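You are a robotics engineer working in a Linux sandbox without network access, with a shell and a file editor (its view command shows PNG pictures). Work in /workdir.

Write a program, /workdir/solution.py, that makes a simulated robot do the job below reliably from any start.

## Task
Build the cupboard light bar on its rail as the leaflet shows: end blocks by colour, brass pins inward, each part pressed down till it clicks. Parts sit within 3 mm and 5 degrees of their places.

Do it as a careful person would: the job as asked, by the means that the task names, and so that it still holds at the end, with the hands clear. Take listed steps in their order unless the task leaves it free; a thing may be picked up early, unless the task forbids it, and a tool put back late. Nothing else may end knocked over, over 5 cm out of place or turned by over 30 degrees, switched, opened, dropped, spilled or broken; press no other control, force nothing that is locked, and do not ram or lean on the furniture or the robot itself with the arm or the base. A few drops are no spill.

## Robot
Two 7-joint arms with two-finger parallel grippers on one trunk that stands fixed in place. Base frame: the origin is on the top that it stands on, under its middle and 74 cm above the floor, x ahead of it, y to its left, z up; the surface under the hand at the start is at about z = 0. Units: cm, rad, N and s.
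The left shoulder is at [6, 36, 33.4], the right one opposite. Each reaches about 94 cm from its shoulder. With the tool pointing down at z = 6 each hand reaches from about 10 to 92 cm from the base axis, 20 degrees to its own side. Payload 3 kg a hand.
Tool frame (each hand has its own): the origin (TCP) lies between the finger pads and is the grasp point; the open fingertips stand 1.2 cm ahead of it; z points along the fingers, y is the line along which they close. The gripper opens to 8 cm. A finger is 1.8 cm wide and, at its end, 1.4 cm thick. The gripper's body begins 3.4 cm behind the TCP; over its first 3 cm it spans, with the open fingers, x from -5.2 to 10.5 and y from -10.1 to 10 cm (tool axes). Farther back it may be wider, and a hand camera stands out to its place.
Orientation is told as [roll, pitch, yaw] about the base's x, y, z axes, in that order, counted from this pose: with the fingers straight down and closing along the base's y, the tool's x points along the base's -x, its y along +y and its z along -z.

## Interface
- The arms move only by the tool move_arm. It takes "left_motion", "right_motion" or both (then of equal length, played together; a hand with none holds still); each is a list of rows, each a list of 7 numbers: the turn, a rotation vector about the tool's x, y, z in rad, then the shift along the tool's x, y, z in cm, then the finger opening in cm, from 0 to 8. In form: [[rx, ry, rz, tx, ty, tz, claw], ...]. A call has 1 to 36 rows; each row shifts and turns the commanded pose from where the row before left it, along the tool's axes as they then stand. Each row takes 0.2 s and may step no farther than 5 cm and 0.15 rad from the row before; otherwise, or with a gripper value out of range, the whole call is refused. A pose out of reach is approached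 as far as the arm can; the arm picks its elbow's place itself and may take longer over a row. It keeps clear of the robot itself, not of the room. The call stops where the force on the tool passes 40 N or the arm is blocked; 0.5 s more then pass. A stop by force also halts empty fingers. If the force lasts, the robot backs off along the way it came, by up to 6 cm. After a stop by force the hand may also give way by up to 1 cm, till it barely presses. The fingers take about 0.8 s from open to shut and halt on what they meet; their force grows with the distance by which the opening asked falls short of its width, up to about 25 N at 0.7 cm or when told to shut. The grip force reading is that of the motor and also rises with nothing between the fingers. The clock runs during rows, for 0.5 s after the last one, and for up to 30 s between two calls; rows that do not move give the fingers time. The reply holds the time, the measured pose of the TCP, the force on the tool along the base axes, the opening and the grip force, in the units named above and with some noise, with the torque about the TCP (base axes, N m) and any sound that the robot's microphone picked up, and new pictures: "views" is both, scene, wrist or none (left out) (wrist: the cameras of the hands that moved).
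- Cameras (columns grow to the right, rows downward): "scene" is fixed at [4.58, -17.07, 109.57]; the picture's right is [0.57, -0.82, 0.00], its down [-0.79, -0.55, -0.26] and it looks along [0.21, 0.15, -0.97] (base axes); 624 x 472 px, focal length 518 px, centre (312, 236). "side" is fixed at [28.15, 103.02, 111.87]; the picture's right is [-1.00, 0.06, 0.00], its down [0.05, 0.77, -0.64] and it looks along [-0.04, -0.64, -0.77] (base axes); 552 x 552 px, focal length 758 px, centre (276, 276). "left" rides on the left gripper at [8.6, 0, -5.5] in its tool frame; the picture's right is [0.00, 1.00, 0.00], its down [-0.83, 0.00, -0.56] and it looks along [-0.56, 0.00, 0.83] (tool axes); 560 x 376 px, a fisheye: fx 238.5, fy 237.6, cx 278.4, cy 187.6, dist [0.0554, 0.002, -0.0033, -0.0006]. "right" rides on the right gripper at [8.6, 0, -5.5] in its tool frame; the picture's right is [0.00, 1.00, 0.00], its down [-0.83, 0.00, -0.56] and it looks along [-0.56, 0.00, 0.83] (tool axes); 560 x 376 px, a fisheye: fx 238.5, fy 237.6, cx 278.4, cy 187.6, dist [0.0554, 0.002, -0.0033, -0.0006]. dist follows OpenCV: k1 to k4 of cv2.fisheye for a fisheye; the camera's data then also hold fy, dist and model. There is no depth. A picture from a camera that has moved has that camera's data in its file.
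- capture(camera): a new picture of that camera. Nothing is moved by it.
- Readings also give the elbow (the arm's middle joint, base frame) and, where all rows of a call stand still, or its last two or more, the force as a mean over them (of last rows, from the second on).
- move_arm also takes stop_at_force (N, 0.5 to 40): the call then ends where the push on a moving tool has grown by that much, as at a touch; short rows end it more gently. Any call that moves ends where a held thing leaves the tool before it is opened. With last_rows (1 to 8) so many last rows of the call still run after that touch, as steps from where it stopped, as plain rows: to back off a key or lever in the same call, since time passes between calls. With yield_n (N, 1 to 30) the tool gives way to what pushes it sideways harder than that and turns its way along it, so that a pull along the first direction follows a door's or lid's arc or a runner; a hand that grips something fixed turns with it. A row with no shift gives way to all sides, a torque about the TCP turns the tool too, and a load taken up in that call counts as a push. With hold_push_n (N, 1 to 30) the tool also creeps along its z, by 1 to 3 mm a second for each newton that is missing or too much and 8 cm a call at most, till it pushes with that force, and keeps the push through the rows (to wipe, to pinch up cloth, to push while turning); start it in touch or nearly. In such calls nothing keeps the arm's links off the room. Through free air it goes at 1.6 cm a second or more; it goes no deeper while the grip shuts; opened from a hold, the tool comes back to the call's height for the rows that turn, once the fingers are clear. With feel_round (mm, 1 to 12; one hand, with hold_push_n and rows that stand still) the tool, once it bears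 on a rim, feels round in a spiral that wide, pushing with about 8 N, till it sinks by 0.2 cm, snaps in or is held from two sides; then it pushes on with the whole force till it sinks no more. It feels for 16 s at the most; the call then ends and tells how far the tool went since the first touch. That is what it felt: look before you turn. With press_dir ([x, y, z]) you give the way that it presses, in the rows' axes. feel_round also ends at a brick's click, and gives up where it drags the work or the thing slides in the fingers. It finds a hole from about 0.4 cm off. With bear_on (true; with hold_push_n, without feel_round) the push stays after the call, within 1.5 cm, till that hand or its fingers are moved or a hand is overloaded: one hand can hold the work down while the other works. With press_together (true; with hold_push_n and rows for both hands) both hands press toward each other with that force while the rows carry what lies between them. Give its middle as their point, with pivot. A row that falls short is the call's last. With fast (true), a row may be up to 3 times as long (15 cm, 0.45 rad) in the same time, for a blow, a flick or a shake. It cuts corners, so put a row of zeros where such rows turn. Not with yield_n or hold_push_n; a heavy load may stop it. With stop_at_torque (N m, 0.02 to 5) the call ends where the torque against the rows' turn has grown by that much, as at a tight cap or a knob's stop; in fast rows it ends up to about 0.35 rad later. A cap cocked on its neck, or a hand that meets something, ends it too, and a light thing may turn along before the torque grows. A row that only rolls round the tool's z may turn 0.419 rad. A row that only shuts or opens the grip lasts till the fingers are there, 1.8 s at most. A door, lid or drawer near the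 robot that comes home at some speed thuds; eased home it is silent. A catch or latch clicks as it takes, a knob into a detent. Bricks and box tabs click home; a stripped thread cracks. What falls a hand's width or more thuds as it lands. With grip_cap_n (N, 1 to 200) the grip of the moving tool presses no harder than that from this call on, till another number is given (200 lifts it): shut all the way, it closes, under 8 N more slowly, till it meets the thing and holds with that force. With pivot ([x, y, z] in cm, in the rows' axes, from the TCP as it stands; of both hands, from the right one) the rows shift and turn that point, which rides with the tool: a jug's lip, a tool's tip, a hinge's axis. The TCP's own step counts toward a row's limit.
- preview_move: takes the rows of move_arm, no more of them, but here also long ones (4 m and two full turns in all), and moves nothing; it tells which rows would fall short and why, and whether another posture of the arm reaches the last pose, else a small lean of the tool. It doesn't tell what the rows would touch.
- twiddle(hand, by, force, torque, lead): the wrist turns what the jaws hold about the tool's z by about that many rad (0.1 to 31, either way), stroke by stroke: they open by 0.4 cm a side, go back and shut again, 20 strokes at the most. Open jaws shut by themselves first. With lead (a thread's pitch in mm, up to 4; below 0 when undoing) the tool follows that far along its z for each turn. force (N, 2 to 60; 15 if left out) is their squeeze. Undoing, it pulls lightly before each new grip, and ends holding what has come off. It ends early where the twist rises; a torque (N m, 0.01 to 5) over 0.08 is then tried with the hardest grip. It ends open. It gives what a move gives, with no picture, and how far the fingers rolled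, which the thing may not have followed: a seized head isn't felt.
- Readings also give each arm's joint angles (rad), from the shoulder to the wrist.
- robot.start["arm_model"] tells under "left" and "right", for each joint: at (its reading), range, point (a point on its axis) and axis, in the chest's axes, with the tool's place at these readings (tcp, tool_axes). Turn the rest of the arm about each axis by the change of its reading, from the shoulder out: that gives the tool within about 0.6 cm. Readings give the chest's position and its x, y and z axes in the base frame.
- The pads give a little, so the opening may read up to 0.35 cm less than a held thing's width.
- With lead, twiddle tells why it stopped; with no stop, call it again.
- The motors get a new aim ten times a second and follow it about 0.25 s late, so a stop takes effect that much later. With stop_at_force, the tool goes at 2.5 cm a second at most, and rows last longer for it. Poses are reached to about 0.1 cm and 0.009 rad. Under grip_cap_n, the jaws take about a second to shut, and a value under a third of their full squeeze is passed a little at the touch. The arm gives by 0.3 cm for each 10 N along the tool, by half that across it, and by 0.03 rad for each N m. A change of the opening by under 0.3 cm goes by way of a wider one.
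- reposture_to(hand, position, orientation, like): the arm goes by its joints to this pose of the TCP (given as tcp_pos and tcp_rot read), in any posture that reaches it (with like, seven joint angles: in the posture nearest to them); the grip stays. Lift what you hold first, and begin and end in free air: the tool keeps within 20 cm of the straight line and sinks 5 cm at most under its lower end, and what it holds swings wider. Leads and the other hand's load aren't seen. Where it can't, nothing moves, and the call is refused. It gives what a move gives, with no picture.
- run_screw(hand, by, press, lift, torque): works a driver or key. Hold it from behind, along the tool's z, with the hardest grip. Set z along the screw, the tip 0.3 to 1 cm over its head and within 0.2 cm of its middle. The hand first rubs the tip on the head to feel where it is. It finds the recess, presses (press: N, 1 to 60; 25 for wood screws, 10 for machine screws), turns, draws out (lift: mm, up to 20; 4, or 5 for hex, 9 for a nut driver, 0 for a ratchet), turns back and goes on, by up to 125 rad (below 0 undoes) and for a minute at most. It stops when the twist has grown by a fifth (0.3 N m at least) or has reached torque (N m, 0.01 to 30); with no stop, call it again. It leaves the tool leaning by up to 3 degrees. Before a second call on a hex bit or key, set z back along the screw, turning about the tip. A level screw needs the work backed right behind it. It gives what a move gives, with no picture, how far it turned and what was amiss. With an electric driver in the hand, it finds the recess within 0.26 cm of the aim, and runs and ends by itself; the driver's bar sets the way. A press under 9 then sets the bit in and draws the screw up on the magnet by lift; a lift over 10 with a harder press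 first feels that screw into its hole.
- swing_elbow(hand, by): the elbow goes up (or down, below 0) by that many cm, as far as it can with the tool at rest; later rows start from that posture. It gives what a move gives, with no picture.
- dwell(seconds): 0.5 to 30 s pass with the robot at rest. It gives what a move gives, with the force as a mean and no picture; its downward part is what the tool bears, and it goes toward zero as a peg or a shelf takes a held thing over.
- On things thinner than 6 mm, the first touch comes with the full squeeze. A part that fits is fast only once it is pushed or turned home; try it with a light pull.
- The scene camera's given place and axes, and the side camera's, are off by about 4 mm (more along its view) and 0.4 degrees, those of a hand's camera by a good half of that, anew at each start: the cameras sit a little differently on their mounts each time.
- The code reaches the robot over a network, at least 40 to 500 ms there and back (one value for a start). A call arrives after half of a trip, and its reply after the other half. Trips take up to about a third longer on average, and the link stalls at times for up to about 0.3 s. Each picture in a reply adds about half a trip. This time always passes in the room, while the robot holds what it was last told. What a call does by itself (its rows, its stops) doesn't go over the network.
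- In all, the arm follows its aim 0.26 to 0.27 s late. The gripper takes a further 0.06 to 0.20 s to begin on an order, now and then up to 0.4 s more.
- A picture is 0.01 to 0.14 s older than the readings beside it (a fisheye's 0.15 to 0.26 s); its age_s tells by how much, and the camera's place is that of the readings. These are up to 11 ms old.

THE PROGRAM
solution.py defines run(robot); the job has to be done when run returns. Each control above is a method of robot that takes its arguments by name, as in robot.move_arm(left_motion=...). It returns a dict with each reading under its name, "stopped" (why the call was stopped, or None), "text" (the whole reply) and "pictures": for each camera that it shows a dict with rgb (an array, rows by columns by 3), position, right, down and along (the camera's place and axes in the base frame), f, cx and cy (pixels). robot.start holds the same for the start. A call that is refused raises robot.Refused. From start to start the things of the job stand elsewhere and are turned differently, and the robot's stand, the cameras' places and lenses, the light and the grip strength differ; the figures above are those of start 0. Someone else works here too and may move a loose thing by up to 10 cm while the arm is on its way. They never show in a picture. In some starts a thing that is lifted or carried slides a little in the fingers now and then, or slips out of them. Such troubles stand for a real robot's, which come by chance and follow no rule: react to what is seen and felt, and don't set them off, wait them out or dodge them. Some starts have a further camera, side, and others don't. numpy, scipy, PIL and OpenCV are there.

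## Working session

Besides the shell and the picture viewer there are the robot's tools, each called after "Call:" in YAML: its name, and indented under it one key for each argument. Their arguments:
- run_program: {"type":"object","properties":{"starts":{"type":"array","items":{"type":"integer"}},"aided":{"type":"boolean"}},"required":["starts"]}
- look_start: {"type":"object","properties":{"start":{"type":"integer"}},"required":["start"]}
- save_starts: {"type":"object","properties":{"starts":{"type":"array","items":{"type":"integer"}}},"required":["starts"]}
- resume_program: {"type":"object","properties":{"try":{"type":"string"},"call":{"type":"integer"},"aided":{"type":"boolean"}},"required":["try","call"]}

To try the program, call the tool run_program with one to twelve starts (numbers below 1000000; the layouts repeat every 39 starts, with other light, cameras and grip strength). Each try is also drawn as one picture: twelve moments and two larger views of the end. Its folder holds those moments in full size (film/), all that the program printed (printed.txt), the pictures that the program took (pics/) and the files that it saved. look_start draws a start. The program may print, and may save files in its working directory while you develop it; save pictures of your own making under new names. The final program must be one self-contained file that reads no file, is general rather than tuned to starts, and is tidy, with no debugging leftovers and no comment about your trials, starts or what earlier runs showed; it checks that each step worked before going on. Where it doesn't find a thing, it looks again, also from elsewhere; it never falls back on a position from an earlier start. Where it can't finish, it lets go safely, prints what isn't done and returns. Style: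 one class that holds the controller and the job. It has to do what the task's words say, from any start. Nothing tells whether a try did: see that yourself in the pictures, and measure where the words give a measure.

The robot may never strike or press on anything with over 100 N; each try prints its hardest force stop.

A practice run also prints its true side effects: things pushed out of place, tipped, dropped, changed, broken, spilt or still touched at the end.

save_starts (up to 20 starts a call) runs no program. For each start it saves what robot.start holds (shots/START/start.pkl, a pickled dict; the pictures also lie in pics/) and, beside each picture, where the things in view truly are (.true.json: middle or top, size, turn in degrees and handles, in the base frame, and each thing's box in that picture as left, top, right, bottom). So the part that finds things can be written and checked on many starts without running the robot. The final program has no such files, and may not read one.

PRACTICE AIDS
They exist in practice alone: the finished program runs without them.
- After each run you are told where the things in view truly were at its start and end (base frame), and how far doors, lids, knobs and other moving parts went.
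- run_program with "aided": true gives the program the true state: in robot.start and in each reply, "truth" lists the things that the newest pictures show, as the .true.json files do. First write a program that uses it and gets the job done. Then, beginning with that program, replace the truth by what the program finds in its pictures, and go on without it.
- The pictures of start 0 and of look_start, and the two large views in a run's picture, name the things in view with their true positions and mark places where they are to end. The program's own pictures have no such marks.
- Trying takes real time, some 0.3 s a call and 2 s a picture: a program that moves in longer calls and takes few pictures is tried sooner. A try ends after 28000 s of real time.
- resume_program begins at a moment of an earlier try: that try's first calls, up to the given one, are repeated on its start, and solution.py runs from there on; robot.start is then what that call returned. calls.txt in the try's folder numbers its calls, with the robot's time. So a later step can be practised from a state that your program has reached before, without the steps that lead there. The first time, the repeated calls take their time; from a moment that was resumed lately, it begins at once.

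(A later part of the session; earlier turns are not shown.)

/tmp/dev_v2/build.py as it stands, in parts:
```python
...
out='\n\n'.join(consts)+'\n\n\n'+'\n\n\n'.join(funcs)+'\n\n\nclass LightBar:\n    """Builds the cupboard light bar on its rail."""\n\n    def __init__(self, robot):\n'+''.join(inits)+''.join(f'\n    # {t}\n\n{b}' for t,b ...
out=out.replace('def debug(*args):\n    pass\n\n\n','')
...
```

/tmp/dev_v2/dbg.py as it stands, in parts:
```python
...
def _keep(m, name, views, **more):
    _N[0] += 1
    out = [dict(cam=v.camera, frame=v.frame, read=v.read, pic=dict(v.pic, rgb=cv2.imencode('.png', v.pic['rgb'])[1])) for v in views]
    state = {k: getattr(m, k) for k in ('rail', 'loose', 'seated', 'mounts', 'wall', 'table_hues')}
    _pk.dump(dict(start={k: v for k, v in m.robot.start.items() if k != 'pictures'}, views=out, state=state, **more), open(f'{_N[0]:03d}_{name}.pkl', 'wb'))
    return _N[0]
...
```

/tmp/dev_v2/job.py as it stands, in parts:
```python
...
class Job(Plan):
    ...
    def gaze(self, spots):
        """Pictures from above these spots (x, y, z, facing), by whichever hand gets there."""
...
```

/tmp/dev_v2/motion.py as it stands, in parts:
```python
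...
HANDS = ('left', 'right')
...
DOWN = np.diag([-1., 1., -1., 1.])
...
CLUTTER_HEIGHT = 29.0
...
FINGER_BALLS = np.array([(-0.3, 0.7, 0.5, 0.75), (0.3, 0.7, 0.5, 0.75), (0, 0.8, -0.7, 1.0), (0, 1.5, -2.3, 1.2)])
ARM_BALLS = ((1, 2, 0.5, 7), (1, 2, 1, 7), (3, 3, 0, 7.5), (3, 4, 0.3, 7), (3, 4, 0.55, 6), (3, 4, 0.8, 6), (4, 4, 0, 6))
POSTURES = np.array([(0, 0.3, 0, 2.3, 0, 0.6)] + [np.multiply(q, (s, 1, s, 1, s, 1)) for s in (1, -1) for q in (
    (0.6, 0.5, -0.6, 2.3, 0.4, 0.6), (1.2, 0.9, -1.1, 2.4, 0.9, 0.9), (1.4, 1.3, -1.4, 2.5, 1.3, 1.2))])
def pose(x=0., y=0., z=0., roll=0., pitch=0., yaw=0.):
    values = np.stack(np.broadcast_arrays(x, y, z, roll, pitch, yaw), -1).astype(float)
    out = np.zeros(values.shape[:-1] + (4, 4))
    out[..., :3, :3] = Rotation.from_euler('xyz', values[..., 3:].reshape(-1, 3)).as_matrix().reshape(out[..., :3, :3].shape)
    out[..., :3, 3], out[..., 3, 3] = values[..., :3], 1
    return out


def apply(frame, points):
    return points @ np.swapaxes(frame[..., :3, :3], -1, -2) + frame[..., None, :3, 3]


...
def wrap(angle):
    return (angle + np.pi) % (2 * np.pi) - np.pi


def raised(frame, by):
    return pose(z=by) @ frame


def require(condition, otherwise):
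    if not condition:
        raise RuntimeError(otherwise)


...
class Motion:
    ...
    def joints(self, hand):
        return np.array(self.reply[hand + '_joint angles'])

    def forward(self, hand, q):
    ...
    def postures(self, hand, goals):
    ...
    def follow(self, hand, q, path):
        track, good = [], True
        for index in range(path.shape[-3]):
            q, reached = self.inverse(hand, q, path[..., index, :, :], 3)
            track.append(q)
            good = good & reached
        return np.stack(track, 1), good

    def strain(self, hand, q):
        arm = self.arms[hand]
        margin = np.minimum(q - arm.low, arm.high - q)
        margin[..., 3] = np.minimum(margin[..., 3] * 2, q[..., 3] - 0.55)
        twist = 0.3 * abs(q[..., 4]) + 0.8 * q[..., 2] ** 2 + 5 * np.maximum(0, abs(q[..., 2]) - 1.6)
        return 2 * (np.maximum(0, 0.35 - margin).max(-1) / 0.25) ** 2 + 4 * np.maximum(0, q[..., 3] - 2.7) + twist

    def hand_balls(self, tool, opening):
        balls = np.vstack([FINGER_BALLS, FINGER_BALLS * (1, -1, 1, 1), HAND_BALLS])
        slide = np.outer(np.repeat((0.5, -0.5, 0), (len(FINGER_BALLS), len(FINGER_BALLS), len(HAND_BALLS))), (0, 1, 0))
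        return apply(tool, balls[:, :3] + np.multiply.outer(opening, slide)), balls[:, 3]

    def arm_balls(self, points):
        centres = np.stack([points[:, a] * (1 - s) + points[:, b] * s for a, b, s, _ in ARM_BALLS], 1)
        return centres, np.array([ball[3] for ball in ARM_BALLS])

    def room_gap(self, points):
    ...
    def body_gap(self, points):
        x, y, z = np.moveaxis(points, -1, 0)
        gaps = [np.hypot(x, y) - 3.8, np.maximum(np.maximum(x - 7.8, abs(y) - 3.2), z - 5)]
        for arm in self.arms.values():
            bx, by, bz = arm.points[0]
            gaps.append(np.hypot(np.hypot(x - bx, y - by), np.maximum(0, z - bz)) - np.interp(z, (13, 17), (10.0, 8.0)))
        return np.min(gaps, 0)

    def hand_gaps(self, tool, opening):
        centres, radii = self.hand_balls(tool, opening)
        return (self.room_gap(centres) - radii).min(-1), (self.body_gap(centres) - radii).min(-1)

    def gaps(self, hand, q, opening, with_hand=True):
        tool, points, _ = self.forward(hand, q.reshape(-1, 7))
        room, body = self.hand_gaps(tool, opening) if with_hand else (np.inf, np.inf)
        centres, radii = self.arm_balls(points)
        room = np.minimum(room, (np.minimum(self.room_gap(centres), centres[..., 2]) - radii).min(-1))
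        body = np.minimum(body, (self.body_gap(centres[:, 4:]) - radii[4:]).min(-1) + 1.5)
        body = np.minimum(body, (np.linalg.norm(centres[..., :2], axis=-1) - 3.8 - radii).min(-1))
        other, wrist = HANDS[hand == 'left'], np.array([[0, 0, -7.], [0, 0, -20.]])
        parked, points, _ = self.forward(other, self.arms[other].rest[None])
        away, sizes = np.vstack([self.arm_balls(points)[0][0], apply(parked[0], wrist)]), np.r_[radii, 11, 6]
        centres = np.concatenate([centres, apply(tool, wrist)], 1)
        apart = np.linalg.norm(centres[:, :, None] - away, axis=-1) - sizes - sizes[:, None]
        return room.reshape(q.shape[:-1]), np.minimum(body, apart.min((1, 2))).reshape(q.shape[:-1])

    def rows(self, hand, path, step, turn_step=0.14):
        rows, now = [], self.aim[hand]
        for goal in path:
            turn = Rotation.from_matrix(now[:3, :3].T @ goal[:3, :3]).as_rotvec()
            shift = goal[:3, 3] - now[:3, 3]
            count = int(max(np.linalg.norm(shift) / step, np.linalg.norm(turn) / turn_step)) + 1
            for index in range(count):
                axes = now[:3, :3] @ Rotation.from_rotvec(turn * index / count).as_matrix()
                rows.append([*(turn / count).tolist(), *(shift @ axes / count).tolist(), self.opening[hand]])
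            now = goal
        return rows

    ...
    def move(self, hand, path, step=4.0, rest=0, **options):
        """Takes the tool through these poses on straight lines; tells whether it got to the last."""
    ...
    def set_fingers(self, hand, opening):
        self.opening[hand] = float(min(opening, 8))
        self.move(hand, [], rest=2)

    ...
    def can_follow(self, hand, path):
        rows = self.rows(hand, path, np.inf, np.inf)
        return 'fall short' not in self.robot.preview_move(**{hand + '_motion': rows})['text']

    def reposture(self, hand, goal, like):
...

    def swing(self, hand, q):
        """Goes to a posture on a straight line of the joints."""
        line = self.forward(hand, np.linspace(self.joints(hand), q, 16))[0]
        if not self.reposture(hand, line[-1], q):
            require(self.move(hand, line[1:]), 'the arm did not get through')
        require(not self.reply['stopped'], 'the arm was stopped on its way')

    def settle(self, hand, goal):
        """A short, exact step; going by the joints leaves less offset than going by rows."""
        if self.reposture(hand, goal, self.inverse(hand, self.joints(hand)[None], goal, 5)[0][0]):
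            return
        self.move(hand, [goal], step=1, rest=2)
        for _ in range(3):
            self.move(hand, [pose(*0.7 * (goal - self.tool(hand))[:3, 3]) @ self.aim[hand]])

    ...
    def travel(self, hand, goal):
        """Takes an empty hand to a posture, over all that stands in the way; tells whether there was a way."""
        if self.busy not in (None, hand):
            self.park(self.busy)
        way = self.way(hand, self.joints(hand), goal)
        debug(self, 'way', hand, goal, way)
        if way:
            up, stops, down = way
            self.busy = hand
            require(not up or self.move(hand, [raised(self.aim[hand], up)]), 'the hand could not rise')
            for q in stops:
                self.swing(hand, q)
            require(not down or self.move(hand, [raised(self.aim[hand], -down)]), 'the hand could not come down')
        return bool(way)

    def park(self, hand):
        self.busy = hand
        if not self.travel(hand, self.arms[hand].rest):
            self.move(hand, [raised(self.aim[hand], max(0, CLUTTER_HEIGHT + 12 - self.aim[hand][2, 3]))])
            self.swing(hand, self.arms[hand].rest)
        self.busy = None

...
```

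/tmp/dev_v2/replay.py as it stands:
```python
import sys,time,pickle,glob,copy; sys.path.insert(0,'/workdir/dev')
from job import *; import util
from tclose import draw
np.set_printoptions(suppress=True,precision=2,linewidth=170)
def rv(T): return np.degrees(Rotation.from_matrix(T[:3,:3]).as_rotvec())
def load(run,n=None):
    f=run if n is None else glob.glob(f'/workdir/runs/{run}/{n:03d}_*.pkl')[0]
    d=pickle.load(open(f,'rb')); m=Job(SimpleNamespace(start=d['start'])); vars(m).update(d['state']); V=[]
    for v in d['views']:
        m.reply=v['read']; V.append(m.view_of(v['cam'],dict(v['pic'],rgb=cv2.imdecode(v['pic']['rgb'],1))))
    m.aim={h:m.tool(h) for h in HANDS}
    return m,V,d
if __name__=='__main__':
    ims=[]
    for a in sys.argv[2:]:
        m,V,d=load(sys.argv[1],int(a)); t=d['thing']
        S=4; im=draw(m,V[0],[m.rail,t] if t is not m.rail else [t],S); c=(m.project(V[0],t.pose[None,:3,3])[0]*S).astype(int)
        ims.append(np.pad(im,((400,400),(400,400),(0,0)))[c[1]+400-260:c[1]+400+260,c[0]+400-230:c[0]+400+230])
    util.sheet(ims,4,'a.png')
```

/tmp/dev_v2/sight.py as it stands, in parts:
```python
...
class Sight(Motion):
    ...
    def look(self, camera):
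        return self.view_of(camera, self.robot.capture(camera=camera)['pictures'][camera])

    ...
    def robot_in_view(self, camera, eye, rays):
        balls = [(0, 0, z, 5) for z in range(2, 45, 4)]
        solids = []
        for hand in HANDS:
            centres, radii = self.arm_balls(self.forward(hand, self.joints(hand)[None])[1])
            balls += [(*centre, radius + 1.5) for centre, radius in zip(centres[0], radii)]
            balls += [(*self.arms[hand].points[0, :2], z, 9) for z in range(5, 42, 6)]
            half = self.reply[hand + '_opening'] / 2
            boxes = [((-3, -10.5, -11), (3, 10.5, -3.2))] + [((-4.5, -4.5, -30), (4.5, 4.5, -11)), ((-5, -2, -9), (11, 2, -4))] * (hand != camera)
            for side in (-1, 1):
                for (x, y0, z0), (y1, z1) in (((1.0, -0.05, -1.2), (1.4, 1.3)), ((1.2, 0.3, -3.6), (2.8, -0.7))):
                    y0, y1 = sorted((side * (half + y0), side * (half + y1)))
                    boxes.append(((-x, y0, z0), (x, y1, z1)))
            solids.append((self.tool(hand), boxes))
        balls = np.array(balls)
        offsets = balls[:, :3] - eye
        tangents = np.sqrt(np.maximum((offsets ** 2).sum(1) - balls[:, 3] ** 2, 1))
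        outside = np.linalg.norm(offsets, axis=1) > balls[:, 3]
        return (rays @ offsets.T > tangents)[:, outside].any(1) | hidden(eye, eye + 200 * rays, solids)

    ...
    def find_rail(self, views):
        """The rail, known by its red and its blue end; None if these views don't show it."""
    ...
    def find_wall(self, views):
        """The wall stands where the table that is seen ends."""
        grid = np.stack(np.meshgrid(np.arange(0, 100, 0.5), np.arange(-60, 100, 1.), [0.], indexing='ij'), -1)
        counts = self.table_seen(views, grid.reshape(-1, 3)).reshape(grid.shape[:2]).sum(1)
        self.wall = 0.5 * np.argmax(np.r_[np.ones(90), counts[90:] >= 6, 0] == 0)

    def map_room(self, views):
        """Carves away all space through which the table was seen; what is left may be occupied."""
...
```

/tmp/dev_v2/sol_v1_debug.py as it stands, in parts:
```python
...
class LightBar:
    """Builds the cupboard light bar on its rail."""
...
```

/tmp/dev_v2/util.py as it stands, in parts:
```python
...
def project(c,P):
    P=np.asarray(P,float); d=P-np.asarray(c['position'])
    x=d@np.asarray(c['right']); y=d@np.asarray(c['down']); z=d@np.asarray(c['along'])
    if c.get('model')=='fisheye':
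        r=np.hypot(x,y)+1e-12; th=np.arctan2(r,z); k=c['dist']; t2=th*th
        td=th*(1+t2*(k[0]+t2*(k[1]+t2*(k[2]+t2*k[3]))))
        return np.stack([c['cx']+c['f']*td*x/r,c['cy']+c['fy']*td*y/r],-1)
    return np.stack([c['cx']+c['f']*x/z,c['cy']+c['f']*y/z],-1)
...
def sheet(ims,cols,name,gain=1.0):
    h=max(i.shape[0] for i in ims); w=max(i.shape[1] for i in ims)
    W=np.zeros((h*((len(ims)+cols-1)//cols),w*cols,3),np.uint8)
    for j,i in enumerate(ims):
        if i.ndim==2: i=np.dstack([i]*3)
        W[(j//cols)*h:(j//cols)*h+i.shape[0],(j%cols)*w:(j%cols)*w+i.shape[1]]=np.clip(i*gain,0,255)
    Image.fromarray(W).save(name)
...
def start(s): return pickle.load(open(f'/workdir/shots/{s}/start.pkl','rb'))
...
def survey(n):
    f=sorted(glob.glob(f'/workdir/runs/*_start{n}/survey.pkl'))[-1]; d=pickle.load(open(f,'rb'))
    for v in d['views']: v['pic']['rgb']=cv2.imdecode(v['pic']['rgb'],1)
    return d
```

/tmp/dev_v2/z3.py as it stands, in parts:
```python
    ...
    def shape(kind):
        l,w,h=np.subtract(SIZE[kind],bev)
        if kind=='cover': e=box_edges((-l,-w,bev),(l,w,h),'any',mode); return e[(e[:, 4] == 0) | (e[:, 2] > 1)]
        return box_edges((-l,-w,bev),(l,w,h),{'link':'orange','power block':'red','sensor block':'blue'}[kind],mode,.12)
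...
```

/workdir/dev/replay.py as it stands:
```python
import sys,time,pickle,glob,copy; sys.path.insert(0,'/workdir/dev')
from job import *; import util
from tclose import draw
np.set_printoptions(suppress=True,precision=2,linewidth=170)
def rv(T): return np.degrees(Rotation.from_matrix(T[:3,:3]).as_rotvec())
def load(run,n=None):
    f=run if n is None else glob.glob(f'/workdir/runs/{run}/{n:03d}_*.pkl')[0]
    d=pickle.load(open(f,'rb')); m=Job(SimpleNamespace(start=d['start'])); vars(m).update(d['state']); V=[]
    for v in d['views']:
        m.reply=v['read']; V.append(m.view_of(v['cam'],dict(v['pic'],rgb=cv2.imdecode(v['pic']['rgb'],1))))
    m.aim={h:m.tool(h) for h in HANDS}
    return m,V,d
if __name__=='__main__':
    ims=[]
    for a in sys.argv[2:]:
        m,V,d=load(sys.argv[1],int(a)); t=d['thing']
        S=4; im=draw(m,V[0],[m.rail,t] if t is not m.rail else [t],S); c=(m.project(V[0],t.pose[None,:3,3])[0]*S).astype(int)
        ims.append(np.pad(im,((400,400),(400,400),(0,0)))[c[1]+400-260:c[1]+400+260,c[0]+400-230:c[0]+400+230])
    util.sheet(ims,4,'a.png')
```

Call:
resume_program:
  try: "014_start14"
  call: 62
  aided: true

```text
start 14: the program ran to its end; ended at 207 s after 43 calls; force stops 0; side effects: none; picture: runs/017_start14/film.png
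truly, at the start (base frame, cm): light rail middle [29.3, 18.5, 0.6], turned -89.0 degrees; lamp module middle [18.0, 35.1, 1.1], turned 70.0 degrees; lamp module middle [38.9, 22.8, 1.1], turned -89.0 degrees; lamp module middle [17.6, 17.9, 1.1], turned -60.0 degrees; lamp module middle [36.5, 2.3, 1.1], turned -88.0 degrees; power block middle [36.8, 44.4, 1.1], turned -120.0 degrees; sensor block middle [40.4, -8.9, 1.1], turned 17.0 degrees; link piece middle [20.9, 47.5, 0.7], turned 3.0 degrees; link piece middle [51.5, 41.5, 0.7], turned -6.0 degrees; link piece middle [18.2, 9.2, 0.7], turned -81.0 degrees; link piece middle [16.6, -12.0, 0.7], turned -149.0 degrees; link piece middle [48.5, 46.1, 0.7], turned -120.0 degrees; opal cover middle [38.3, 32.8, 1.2], turned 168.0 degrees; opal cover middle [42.3, 44.7, 1.2], turned 90.0 degrees; opal cover middle [41.3, 11.0, 1.2], turned 179.0 degrees; opal cover middle [44.8, 1.8, 1.2], turned -117.0 degrees
truly, at the end (base frame, cm): light rail middle [29.3, 18.5, 0.6], turned -89.0 degrees; lamp module middle [18.0, 35.1, 1.1], turned 70.0 degrees; lamp module middle [38.9, 22.8, 1.1], turned -89.0 degrees; lamp module middle [17.6, 17.9, 1.1], turned -60.0 degrees; lamp module middle [21.2, -1.0, 1.0], turned 0.0 degrees; power block middle [36.8, 44.4, 1.1], turned -120.0 degrees; sensor block middle [40.4, -8.9, 1.1], turned 17.0 degrees; link piece middle [20.9, 47.5, 0.7], turned 3.0 degrees; link piece middle [51.5, 41.5, 0.7], turned -6.0 degrees; link piece middle [18.2, 9.2, 0.7], turned -81.0 degrees; link piece middle [16.6, -12.0, 0.7], turned -149.0 degrees; link piece middle [48.5, 46.1, 0.7], turned -120.0 degrees; opal cover middle [38.3, 32.8, 1.2], turned 168.0 degrees; opal cover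 middle [42.3, 44.7, 1.2], turned 90.0 degrees; opal cover middle [41.3, 11.0, 1.2], turned 179.0 degrees; opal cover middle [44.8, 1.8, 1.2], turned -117.0 degrees
    lamp module [36.0, 2.3, 1.4] -104.0 90
roll 0.6 lift 0.2 op 1.29 None [21.09, -0.92, 3.24]
None
    lamp module [21.1, -0.8, 1.0] 1.0 150
roll 0.68 lift 0.8 op 0.0 None [21.01, -1.05, 3.76]
None
    lamp module [21.1, 0.9, 1.0] 1.0 150
roll 0.6 lift 0.2 op 0.0 None [21.02, -0.88, 3.27]
None
    lamp module [21.1, 0.3, 1.0] 1.0 150
roll 0.64 lift 0.5 op 0.0 None [21.15, -0.95, 3.6]
None
    lamp module [21.1, -0.3, 1.0] 0.0 150
roll 0.75 lift 1.6 op 0.01 None [20.94, -1.01, 4.54]
None
    lamp module [21.2, -1.0, 1.0] 0.0 150
```

```bash
cd /workdir/dev; python - <<'EOF'
import re
s=open('motion.py').read()
s=s.replace("""ARM_BALLS = ((1, 2, 0.5, 7), (1, 2, 1, 7), (3, 3, 0, 7.5), (3, 4, 0.3, 7), (3, 4, 0.55, 6), (3, 4, 0.8, 6), (4, 4, 0, 6))
""","""WRIST_BALLS = np.array([(0, -6, -7, 5), (0, 6, -7, 5), (8, 0, -6, 3), (0, -2, -14, 6), (0, 0, -20, 5), (0, 0, -25, 5)])
# Between which two joints, how far along, how far aside along the sixth joint's axis, and the radius.
ARM_BALLS = ((1, 2, 0.5, 0, 7), (1, 2, 1, 0, 7), (3, 3, 0, 0, 7.5), (3, 4, 0.3, 0, 7), (3, 4, 0.55, 0, 6),
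             (3, 4, 0.78, 4, 5), (4, 4, 0, 0, 6), (4, 4, 0, 6.5, 4))
""")
s=s.replace("""    def arm_balls(self, points):
        centres = np.stack([points[:, a] * (1 - s) + points[:, b] * s for a, b, s, _ in ARM_BALLS], 1)
        return centres, np.array([ball[3] for ball in ARM_BALLS])
""","""    def arm_balls(self, hand, q):
        tool, points, axes = self.forward(hand, q)
        centres = np.stack([points[:, a] * (1 - s) + points[:, b] * s + axes[:, 5] * aside for a, b, s, aside, _ in ARM_BALLS], 1)
        shoulder = points[:, 1:2] + (0, 0, 1.5) + axes[:, 1:2] * ((-6.1,), (6.1,))
        return (np.concatenate([shoulder, centres, apply(tool, WRIST_BALLS[:, :3])], 1),
                np.r_[8.6, 8.6, [ball[-1] for ball in ARM_BALLS], WRIST_BALLS[:, 3]])
""")
s=s.replace("""            gaps.append(np.hypot(np.hypot(x - bx, y - by), np.maximum(0, z - bz)) - np.interp(z, (13, 17), (10.0, 8.0)))
""","""            gaps += [np.hypot(np.hypot(x - bx, y - by), np.maximum(0, z - top)) - radius for top, radius in ((12.5, 10.4), (bz, 7))]
""")
a=s.index("    def gaps(self"); b=s.index("    def rows(")
s=s[:a]+'''    def gaps(self, hand, q, opening, with_hand=True):
        """How far the arm in these postures keeps from the room, and from the robot with its other arm at rest."""
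        flat, other = q.reshape(-1, 7), HANDS[hand == 'left']
        room, body = self.hand_gaps(self.forward(hand, flat)[0], opening) if with_hand else (np.inf, np.inf)
        centres, radii = self.arm_balls(hand, flat)
        links, fore = slice(2, 10), slice(6, 10)
        room = np.minimum(room, (np.minimum(self.room_gap(centres[:, links]), centres[:, links, 2]) - radii[links]).min(-1))
        body = np.minimum(body, (self.body_gap(centres[:, fore]) - radii[fore]).min(-1))
        body = np.minimum(body, (np.linalg.norm(centres[..., :2], axis=-1) - 3.8 - radii)[:, links].min(-1))
        apart = np.linalg.norm(centres[:, :, None] - self.arm_balls(other, self.arms[other].rest[None])[0], axis=-1) - radii - radii[:, None]
        return room.reshape(q.shape[:-1]), np.minimum(body, apart.min((1, 2))).reshape(q.shape[:-1])

'''+s[b:]
a=s.index("    def swing(self"); b=s.index("    def settle(")
s=s[:a]+'''    def glide(self, hand, path):
        """Like move, for an empty hand in free air, but only if the arm can follow."""
        arrived = self.can_follow(hand, path) and self.move(hand, path)
        require(not self.reply.get('stopped'), 'the arm was stopped on its way')
        return arrived

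    def swing(self, hand, q):
        """Goes to a posture on a straight line of the joints; tells whether the arm could."""
        line = self.forward(hand, np.linspace(self.joints(hand), q, 16))[0]
        if not self.reposture(hand, line[-1], q):
            return self.glide(hand, line[1:])
        require(not self.reply['stopped'], 'the arm was stopped on its way')
        return True

'''+s[b:]
s=s.replace("""        if way:
            up, stops, down = way
            self.busy = hand
            require(not up or self.move(hand, [raised(self.aim[hand], up)]), 'the hand could not rise')
            for q in stops:
                self.swing(hand, q)
            require(not down or self.move(hand, [raised(self.aim[hand], -down)]), 'the hand could not come down')
        return bool(way)
""","""        if not way:
            return False
        up, stops, down = way
        self.busy = hand
        return ((not up or self.move(hand, [raised(self.aim[hand], up)])) and all(self.swing(hand, q) for q in stops)
                and (not down or self.glide(hand, [raised(self.aim[hand], -down)])))
""")
open('motion.py','w').write(s)
s=open('sight.py').read()
s=s.replace("""            centres, radii = self.arm_balls(self.forward(hand, self.joints(hand)[None])[1])
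            balls += [(*centre, radius + 1.5) for centre, radius in zip(centres[0], radii)]
""","""            centres, radii = self.arm_balls(hand, self.joints(hand)[None])
            balls += [(*centre, radius + 1.5) for centre, radius in zip(centres[0, 2:10], radii[2:10])]
""")
open('sight.py','w').write(s)
EOF
cat > toss.py <<'EOF'

def run(robot):
    m = LightBar(robot); rng = np.random.default_rng(int(robot.start['left_tcp_pos'][0] * 100) + int(robot.start['time']))
    for h in HANDS: m.park(h)
    def truths():
        m.park('right'); out = {}
        for c in ('scene', 'right'):
            for t in robot.capture(camera=c)['truth']: out[tuple(t['centre'])] = t
        return list(out.values())
    T = truths(); m.survey() if robot.start['time'] == 0 else None
    rail = [t for t in T if t['name'] == 'light rail'][0]; rx, ry = rail['centre'][:2]
    h = 'right'; m.field = None
    def go(P):
        q, good = m.postures(h, P[None]); c = np.where(good, m.strain(h, q), np.inf)
        return np.isfinite(c.min()) and m.travel(h, q[c.argmin()])
    for rnd in range(3):
        done = 0
        for t in rng.permutation([t for t in T if t is not rail and t['name'] != 'light rail']):
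            x, y, z = t['centre']
            if not (17 < x < 47 and -14 < y < (30 if x > 27 else 16)) or done >= 8 or abs(x - rx) < 0.5 and t['tilt'] == 0: continue
            yaw = np.radians(t['yaw']); yaw = wrap(2 * yaw) / 2
            if not go(pose(x, y, 38, yaw=yaw) @ DOWN): continue
            m.set_fingers(h, {'link piece': 4, 'opal cover': 5.4}.get(t['name'], 4.6))
            m.move(h, [pose(x, y, 7, yaw=yaw) @ DOWN]); ok = m.move(h, [pose(x, y, max(1.6, t['foot_top_z'][0] + 1.7), yaw=yaw) @ DOWN], step=.6, stop_at_force=6)
            m.set_fingers(h, 0); m.move(h, [raised(m.aim[h], 9)], step=2)
            if m.reply[h + '_opening'] > .5:
                on = rng.random() < .35; X = rx + rng.uniform(-2.5, 2.5) if on else rng.choice([rng.uniform(19, 24), rng.uniform(35, 41), rng.uniform(35, 41)]); Y = rng.uniform(-6, 20)
                roll = rng.choice([-1, 1]) * rng.uniform(.5, 1.1); pitch = rng.uniform(-.3, .5); yw = rng.uniform(-.7, .7)
                P = pose(X, Y, 0, roll, pitch, yw) @ DOWN; c, r = m.hand_balls(P, 5); P = raised(P, 4.5 - (c[:, 2] - r).min())
                m.move(h, [pose(X, Y, 14, yaw=yw) @ DOWN, raised(P, 3), P]); m.set_fingers(h, 6); done += 1
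                m.move(h, [pose(X, Y, 16, yaw=yw) @ DOWN])
            m.move(h, [raised(m.aim[h], 38 - m.aim[h][2, 3])])
        T = truths()
        views = [m.look(c) for c in ('scene',) + HANDS]
        rows = ((-10, 0, (36, 12, -12, -34)), (6, -np.pi / 2, (40, 14)), (6, np.pi / 2, (-14, -38)), (24, np.pi, (34, 0, -32)))
        views += m.gaze([(rx + dx, ry + dy, CLUTTER_HEIGHT + 7, facing) for dx, facing, column in rows for dy in column])
        m.find_wall(views); m.rail = m.find_rail(views) or m.rail; m.loose = []; m.map_room(views)
        _keep(m, 'wide', views, truth=T)
        for t in T:
            x, y, z = t['centre']
            if t['name'] != 'light rail' and (t['tilt'] > 3 or t['foot_top_z'][0] > .2 and abs(x - rx) > .15):
                print(rnd, t['name'], t['centre'], t['yaw'], t['tilt'], t['foot_top_z'])
                _keep(m, 'close', m.gaze([(x - 8 * np.cos(a), y - 8 * np.sin(a), 18, a) for a in np.arange(4) * np.pi / 2]), truth=t)
        for hh in HANDS: m.park(hh)
        m.field = None
EOF
python build.py toss.py
```

```text
1270 lines
```

Call:
run_program:
  starts: [8,2,7]
  aided: true

```text
start 8: the program ran to its end; ended at 670 s after 370 calls; force stops 1, the hardest at 40 N; side effects: none; picture: runs/018_start8/film.png
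truly, at the start (base frame, cm): light rail middle [28.5, 5.5, 0.6], turned -90.0 degrees; lamp module middle [8.6, 20.6, 1.1], turned 41.0 degrees; lamp module middle [42.7, 13.9, 1.1], turned 169.0 degrees; lamp module middle [37.8, 2.9, 1.1], turned -110.0 degrees; lamp module middle [19.8, 1.9, 1.1], turned -75.0 degrees; power block middle [43.3, 28.9, 1.1], turned -99.0 degrees; sensor block middle [35.7, -23.9, 1.1], turned 40.0 degrees; link piece middle [48.4, 6.3, 0.7], turned 72.0 degrees; link piece middle [21.4, 33.0, 0.7], turned -180.0 degrees; link piece middle [16.2, -8.8, 0.7], turned 56.0 degrees; link piece middle [40.4, -15.5, 0.7], turned 69.0 degrees; link piece middle [18.3, 10.3, 0.7], turned 19.0 degrees; opal cover middle [55.5, 40.1, 1.2], turned 150.0 degrees; opal cover middle [41.5, 37.1, 1.2], turned -125.0 degrees; opal cover middle [51.3, -21.0, 1.2], turned 162.0 degrees; opal cover middle [46.5, -7.7, 1.2], turned -111.0 degrees
truly, at the end (base frame, cm): light rail middle [28.5, 5.5, 0.6], turned -90.0 degrees; lamp module middle [8.6, 20.6, 1.1], turned 41.0 degrees; lamp module middle [18.1, 15.3, 1.4], turned -163.0 degrees; lamp module middle [23.8, -4.3, 1.9], turned 112.0 degrees; lamp module middle [19.7, 1.9, 1.1], turned -78.0 degrees; power block middle [19.3, 21.6, 1.1], turned -40.0 degrees; sensor block middle [35.7, -23.9, 1.1], turned 40.0 degrees; link piece middle [48.4, 6.3, 0.7], turned 72.0 degrees; link piece middle [21.4, 33.0, 0.7], turned -180.0 degrees; link piece middle [16.2, -8.8, 0.7], turned 56.0 degrees; link piece middle [40.4, -15.5, 0.7], turned 69.0 degrees; link piece middle [35.0, -5.6, 0.7], turned 100.0 degrees; opal cover middle [55.5, 40.1, 1.2], turned 150.0 degrees; opal cover middle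 [41.5, 37.1, 1.2], turned -125.0 degrees; opal cover middle [51.3, -21.0, 1.2], turned 162.0 degrees; opal cover middle [46.5, -7.7, 1.2], turned -111.0 degrees
0 lamp module [18.0, 15.3, 1.4] -163.0 90 [0.0, 2.8]
0 lamp module [27.0, -1.6, 2.0] -165.0 9 [0.2, 3.8]
0 power block [37.0, 11.6, 1.4] 158.0 90 [0.0, 2.8]
1 lamp module [18.1, 15.3, 1.4] -163.0 90 [0.0, 2.8]
2 lamp module [18.1, 15.3, 1.4] -163.0 90 [0.0, 2.8]
2 lamp module [23.8, -4.3, 1.9] 112.0 84 [0.0, 3.8]

start 2: the program ran to its end; ended at 993 s after 486 calls; force stops 0; side effects: none; picture: runs/018_start2/film.png
truly, at the start (base frame, cm): light rail middle [29.9, 6.3, 0.6], turned -90.0 degrees; lamp module middle [58.1, 35.9, 1.1], turned 149.0 degrees; lamp module middle [21.2, 4.4, 1.1], turned -85.0 degrees; lamp module middle [38.4, 1.6, 1.1], turned -87.0 degrees; lamp module middle [39.5, -12.8, 1.1], turned -66.0 degrees; power block middle [40.3, 32.0, 1.1], turned -99.0 degrees; sensor block middle [40.8, -24.5, 1.1], turned 64.0 degrees; link piece middle [33.2, 36.1, 0.7], turned -148.0 degrees; link piece middle [35.6, 17.4, 0.7], turned 129.0 degrees; link piece middle [45.4, -12.4, 0.7], turned -93.0 degrees; link piece middle [45.9, -17.6, 0.7], turned -82.0 degrees; link piece middle [36.6, 23.6, 0.7], turned 83.0 degrees; opal cover middle [42.0, 23.1, 1.2], turned -88.0 degrees; opal cover middle [45.8, 9.2, 1.2], turned -118.0 degrees; opal cover middle [43.5, 0.0, 1.2], turned -90.0 degrees; opal cover middle [10.5, 5.7, 1.2], turned -165.0 degrees
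truly, at the end (base frame, cm): light rail middle [29.9, 6.3, 0.6], turned -90.0 degrees; lamp module middle [58.1, 35.9, 1.1], turned 149.0 degrees; lamp module middle [39.6, 9.6, 1.2], turned -68.0 degrees; lamp module middle [38.7, 1.4, 1.1], turned -85.0 degrees; lamp module middle [28.4, 0.1, 2.7], turned 141.0 degrees; power block middle [40.3, 32.0, 1.1], turned -99.0 degrees; sensor block middle [40.8, -24.5, 1.1], turned 64.0 degrees; link piece middle [33.2, 36.1, 0.7], turned -146.0 degrees; link piece middle [35.2, 34.5, 0.7], turned 71.0 degrees; link piece middle [34.3, -1.0, 1.3], turned -90.0 degrees; link piece middle [45.9, -17.6, 0.7], turned -82.0 degrees; link piece middle [37.2, -1.8, 2.2], turned -57.0 degrees; opal cover middle [35.7, 7.0, 2.0], turned 19.0 degrees; opal cover middle [47.1, 8.9, 1.2], turned -100.0 degrees; opal cover middle [33.8, -1.2, 1.5], turned -90.0 degrees; opal cover middle [10.5, 5.7, 1.2], turned -165.0 degrees
0 opal cover [32.9, -1.0, 1.7] -89.0 158 [0.0, 3.5]
1 lamp module [27.5, 9.5, 1.8] -177.0 9 [0.0, 3.7]
1 link piece [33.7, -1.0, 1.4] -90.0 19 [0.4, 2.3]
1 opal cover [39.3, 21.8, 2.0] -22.0 164 [0.0, 4.1]
1 opal cover [33.2, -1.1, 1.6] -90.0 161 [0.0, 3.3]
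2 lamp module [39.6, 9.6, 1.2] -68.0 133 [-0.5, 3.0]
2 lamp module [28.4, 0.1, 2.7] 141.0 21 [0.0, 5.4]
2 link piece [34.3, -1.0, 1.3] -90.0 15 [0.4, 2.2]
2 link piece [37.2, -1.8, 2.2] -57.0 73 [0.9, 3.5]
2 opal cover [35.7, 7.0, 2.0] 19.0 141 [-0.1, 4.0]
2 opal cover [33.8, -1.2, 1.5] -90.0 165 [0.0, 3.1]

start 7: the program ran to its end; ended at 812 s after 395 calls; force stops 1, the hardest at 40 N; side effects: none; picture: runs/018_start7/film.png
truly, at the start (base frame, cm): light rail middle [28.5, 5.5, 0.6], turned -90.0 degrees; lamp module middle [43.7, 38.5, 1.1], turned 86.0 degrees; lamp module middle [9.7, 19.5, 1.1], turned -154.0 degrees; lamp module middle [22.4, 0.6, 1.1], turned 86.0 degrees; lamp module middle [35.2, -2.9, 1.1], turned -103.0 degrees; power block middle [36.2, 33.0, 1.1], turned -1.0 degrees; sensor block middle [31.5, -25.6, 1.1], turned -79.0 degrees; link piece middle [37.2, 43.9, 0.7], turned 103.0 degrees; link piece middle [45.3, 12.2, 0.7], turned 164.0 degrees; link piece middle [41.6, -23.2, 0.7], turned -123.0 degrees; link piece middle [46.2, -16.6, 0.7], turned -140.0 degrees; link piece middle [32.0, 41.8, 0.7], turned -104.0 degrees; opal cover middle [27.3, 35.4, 1.2], turned 14.0 degrees; opal cover middle [43.4, 0.8, 1.2], turned -87.0 degrees; opal cover middle [38.6, 13.9, 1.2], turned -70.0 degrees; opal cover middle [37.4, -13.5, 1.2], turned -28.0 degrees
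truly, at the end (base frame, cm): light rail middle [28.2, 5.4, 0.6], turned -90.0 degrees; lamp module middle [43.7, 38.5, 1.1], turned 86.0 degrees; lamp module middle [9.7, 19.5, 1.1], turned -154.0 degrees; lamp module middle [37.0, 5.9, 1.1], turned -63.0 degrees; lamp module middle [41.9, 25.7, 1.1], turned 137.0 degrees; power block middle [36.2, 33.0, 1.1], turned -1.0 degrees; sensor block middle [31.5, -25.6, 1.1], turned -79.0 degrees; link piece middle [37.2, 43.9, 0.7], turned 103.0 degrees; link piece middle [16.6, 4.6, 0.7], turned 169.0 degrees; link piece middle [41.6, -23.2, 0.7], turned -123.0 degrees; link piece middle [46.2, -16.6, 0.7], turned -140.0 degrees; link piece middle [32.0, 41.8, 0.7], turned -104.0 degrees; opal cover middle [27.3, 35.4, 1.2], turned 14.0 degrees; opal cover middle [34.0, -0.5, 1.2], turned -120.0 degrees; opal cover middle [22.4, 7.2, 1.2], turned -177.0 degrees; opal cover middle [29.8, 10.6, 2.0], turned 8.0 degrees
0 lamp module [27.2, 10.6, 1.9] 169.0 0 [0.8, 2.9]
0 opal cover [34.1, 10.1, 2.0] 76.0 138 [-0.1, 4.1]
0 opal cover [29.1, 14.8, 4.1] 0.0 83 [0.5, 7.7]
1 lamp module [25.4, -6.8, 1.7] 122.0 10 [0.0, 3.4]
2 opal cover [22.4, 7.2, 1.2] -177.0 180 [0.0, 2.3]
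2 opal cover [29.8, 10.6, 2.0] 8.0 0 [0.8, 3.1]
```

```bash
cd /workdir/dev; cat > zclose.py <<'EOF'
from replay import *
fs=sorted(glob.glob('/workdir/runs/0*_start*/*_close.pkl')); ims=[]
for k in map(int,sys.argv[1:]):
    m,V,d=load(fs[k]); t=d['truth']; row=[]
    for v in V:
        c=m.project(v,np.array([t['centre']]))[0].astype(int); R=80
        im=np.pad(v.rgb,((R,R),(R,R),(0,0)))[c[1]:c[1]+2*R,c[0]:c[0]+2*R].copy()
        im=cv2.resize(im,(200,200),interpolation=cv2.INTER_CUBIC); cv2.putText(im,'%d %s %d'%(k,t['name'][:5],t['tilt']),(3,14),0,.5,(0,190,0),1); row.append(im)
    ims+=row+[np.zeros((200,200,3))]*(4-len(row))
util.sheet(ims,8,'a.png',1.3); print(len(fs))
EOF
python zclose.py 0 1 2 3 4 5 6 7 8 9 10 11
```

```text
23
```

View /workdir/dev/a.png

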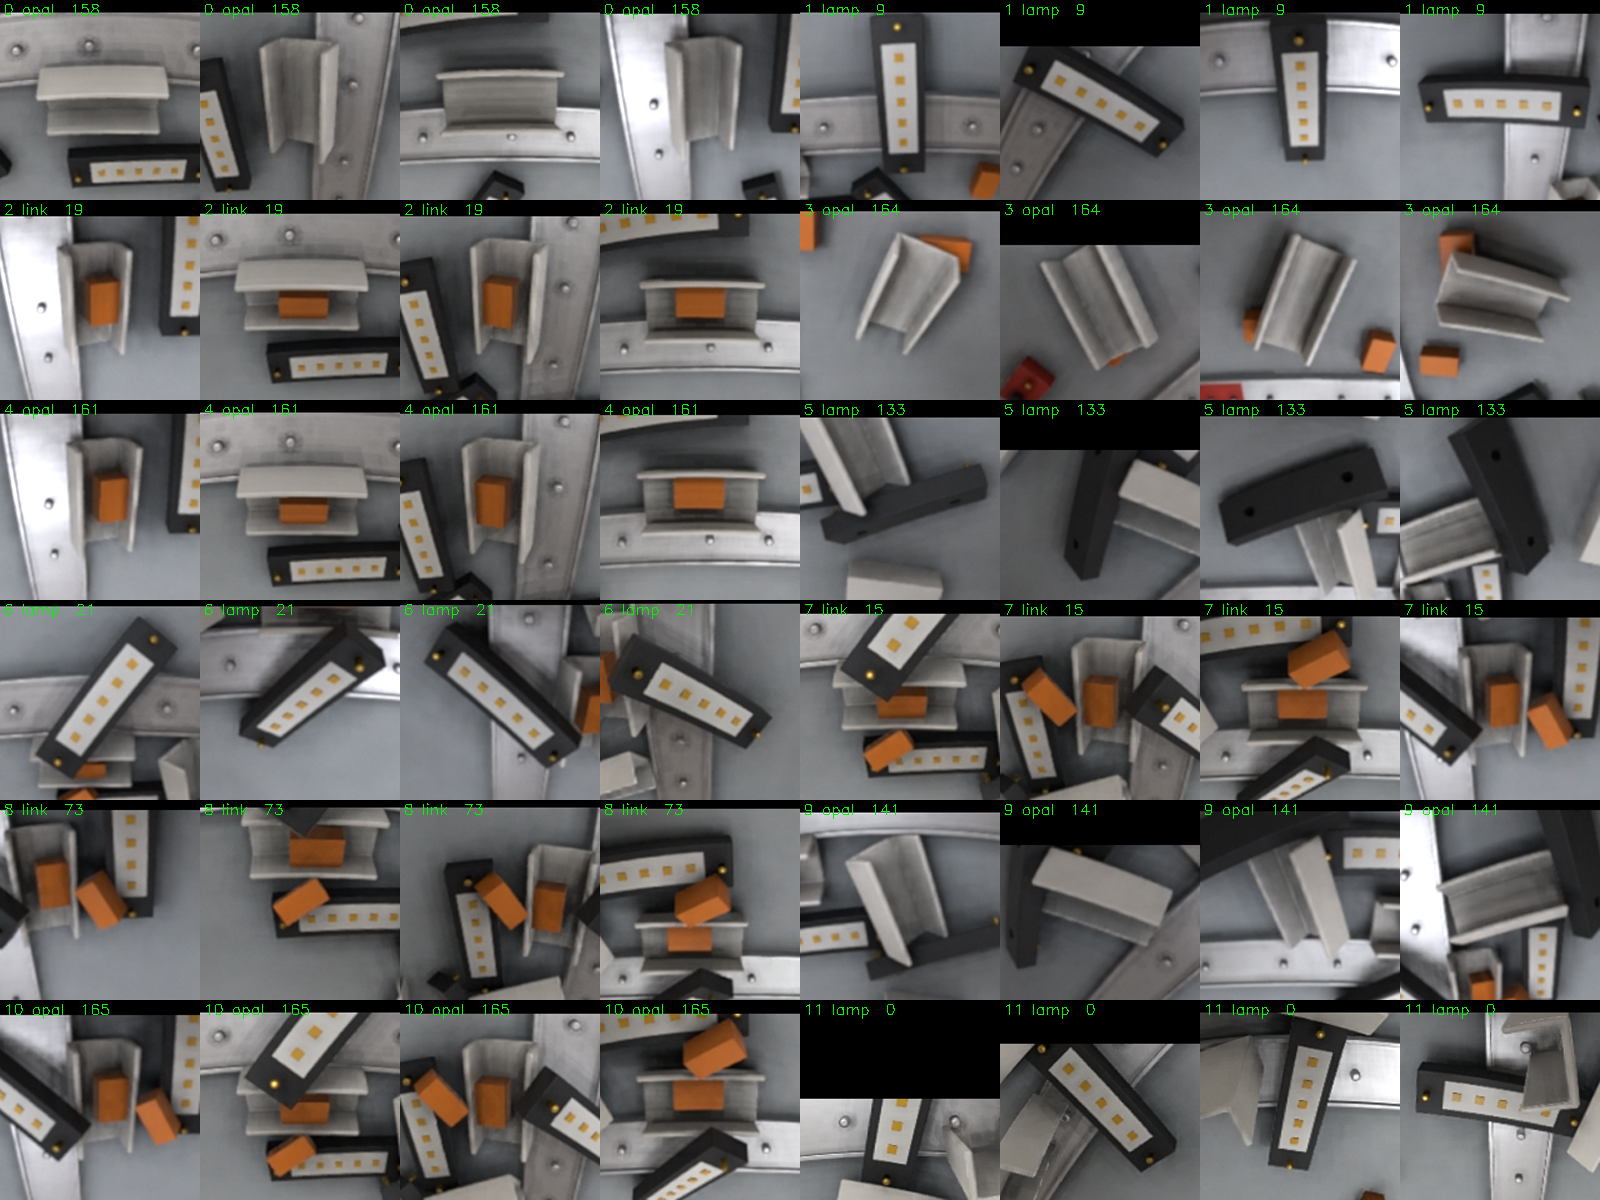

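```bash
cd /workdir/dev; python zclose.py 12 13 14 15 16 17 18 19 21 22
```

```text
Traceback (most recent call last):
  File "/workdir/dev/zclose.py", line 8, in <module>
    im=cv2.resize(im,(200,200),interpolation=cv2.INTER_CUBIC); cv2.putText(im,'%d %s %d'%(k,t['name'][:5],t['tilt']),(3,14),0,.5,(0,190,0),1); row.append(im)
cv2.error: OpenCV(4.12.0) /io/opencv/modules/imgproc/src/resize.cpp:4208: error: (-215:Assertion failed) !ssize.empty() in function 'resize'
```

View /workdir/dev/a.png

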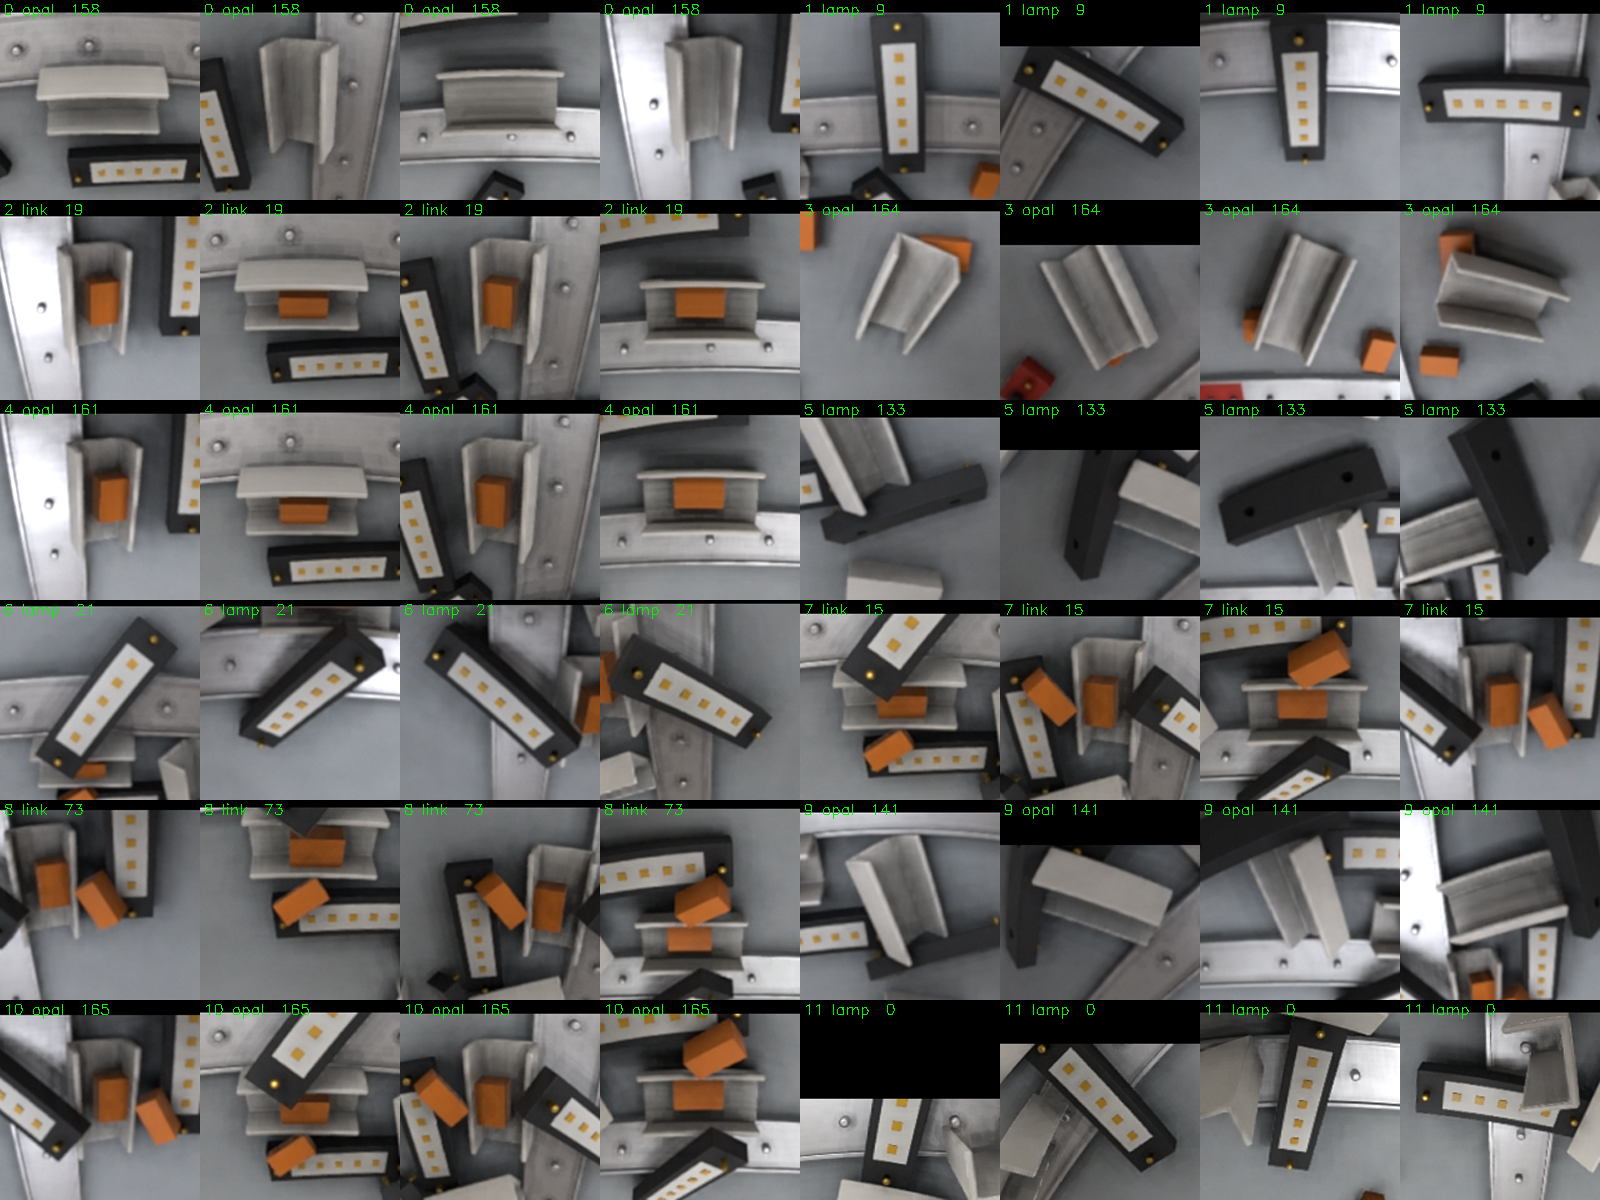

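```bash
cd /workdir/dev; sed -i 's/R=80$/R=80; c=np.clip(c,0,(559,375))/' zclose.py; python zclose.py 12 13 16 19 21 22 && python -c "
from PIL import Image; i=Image.open('a.png'); print(i.size)"
```

```text
23
(1600, 600)
```

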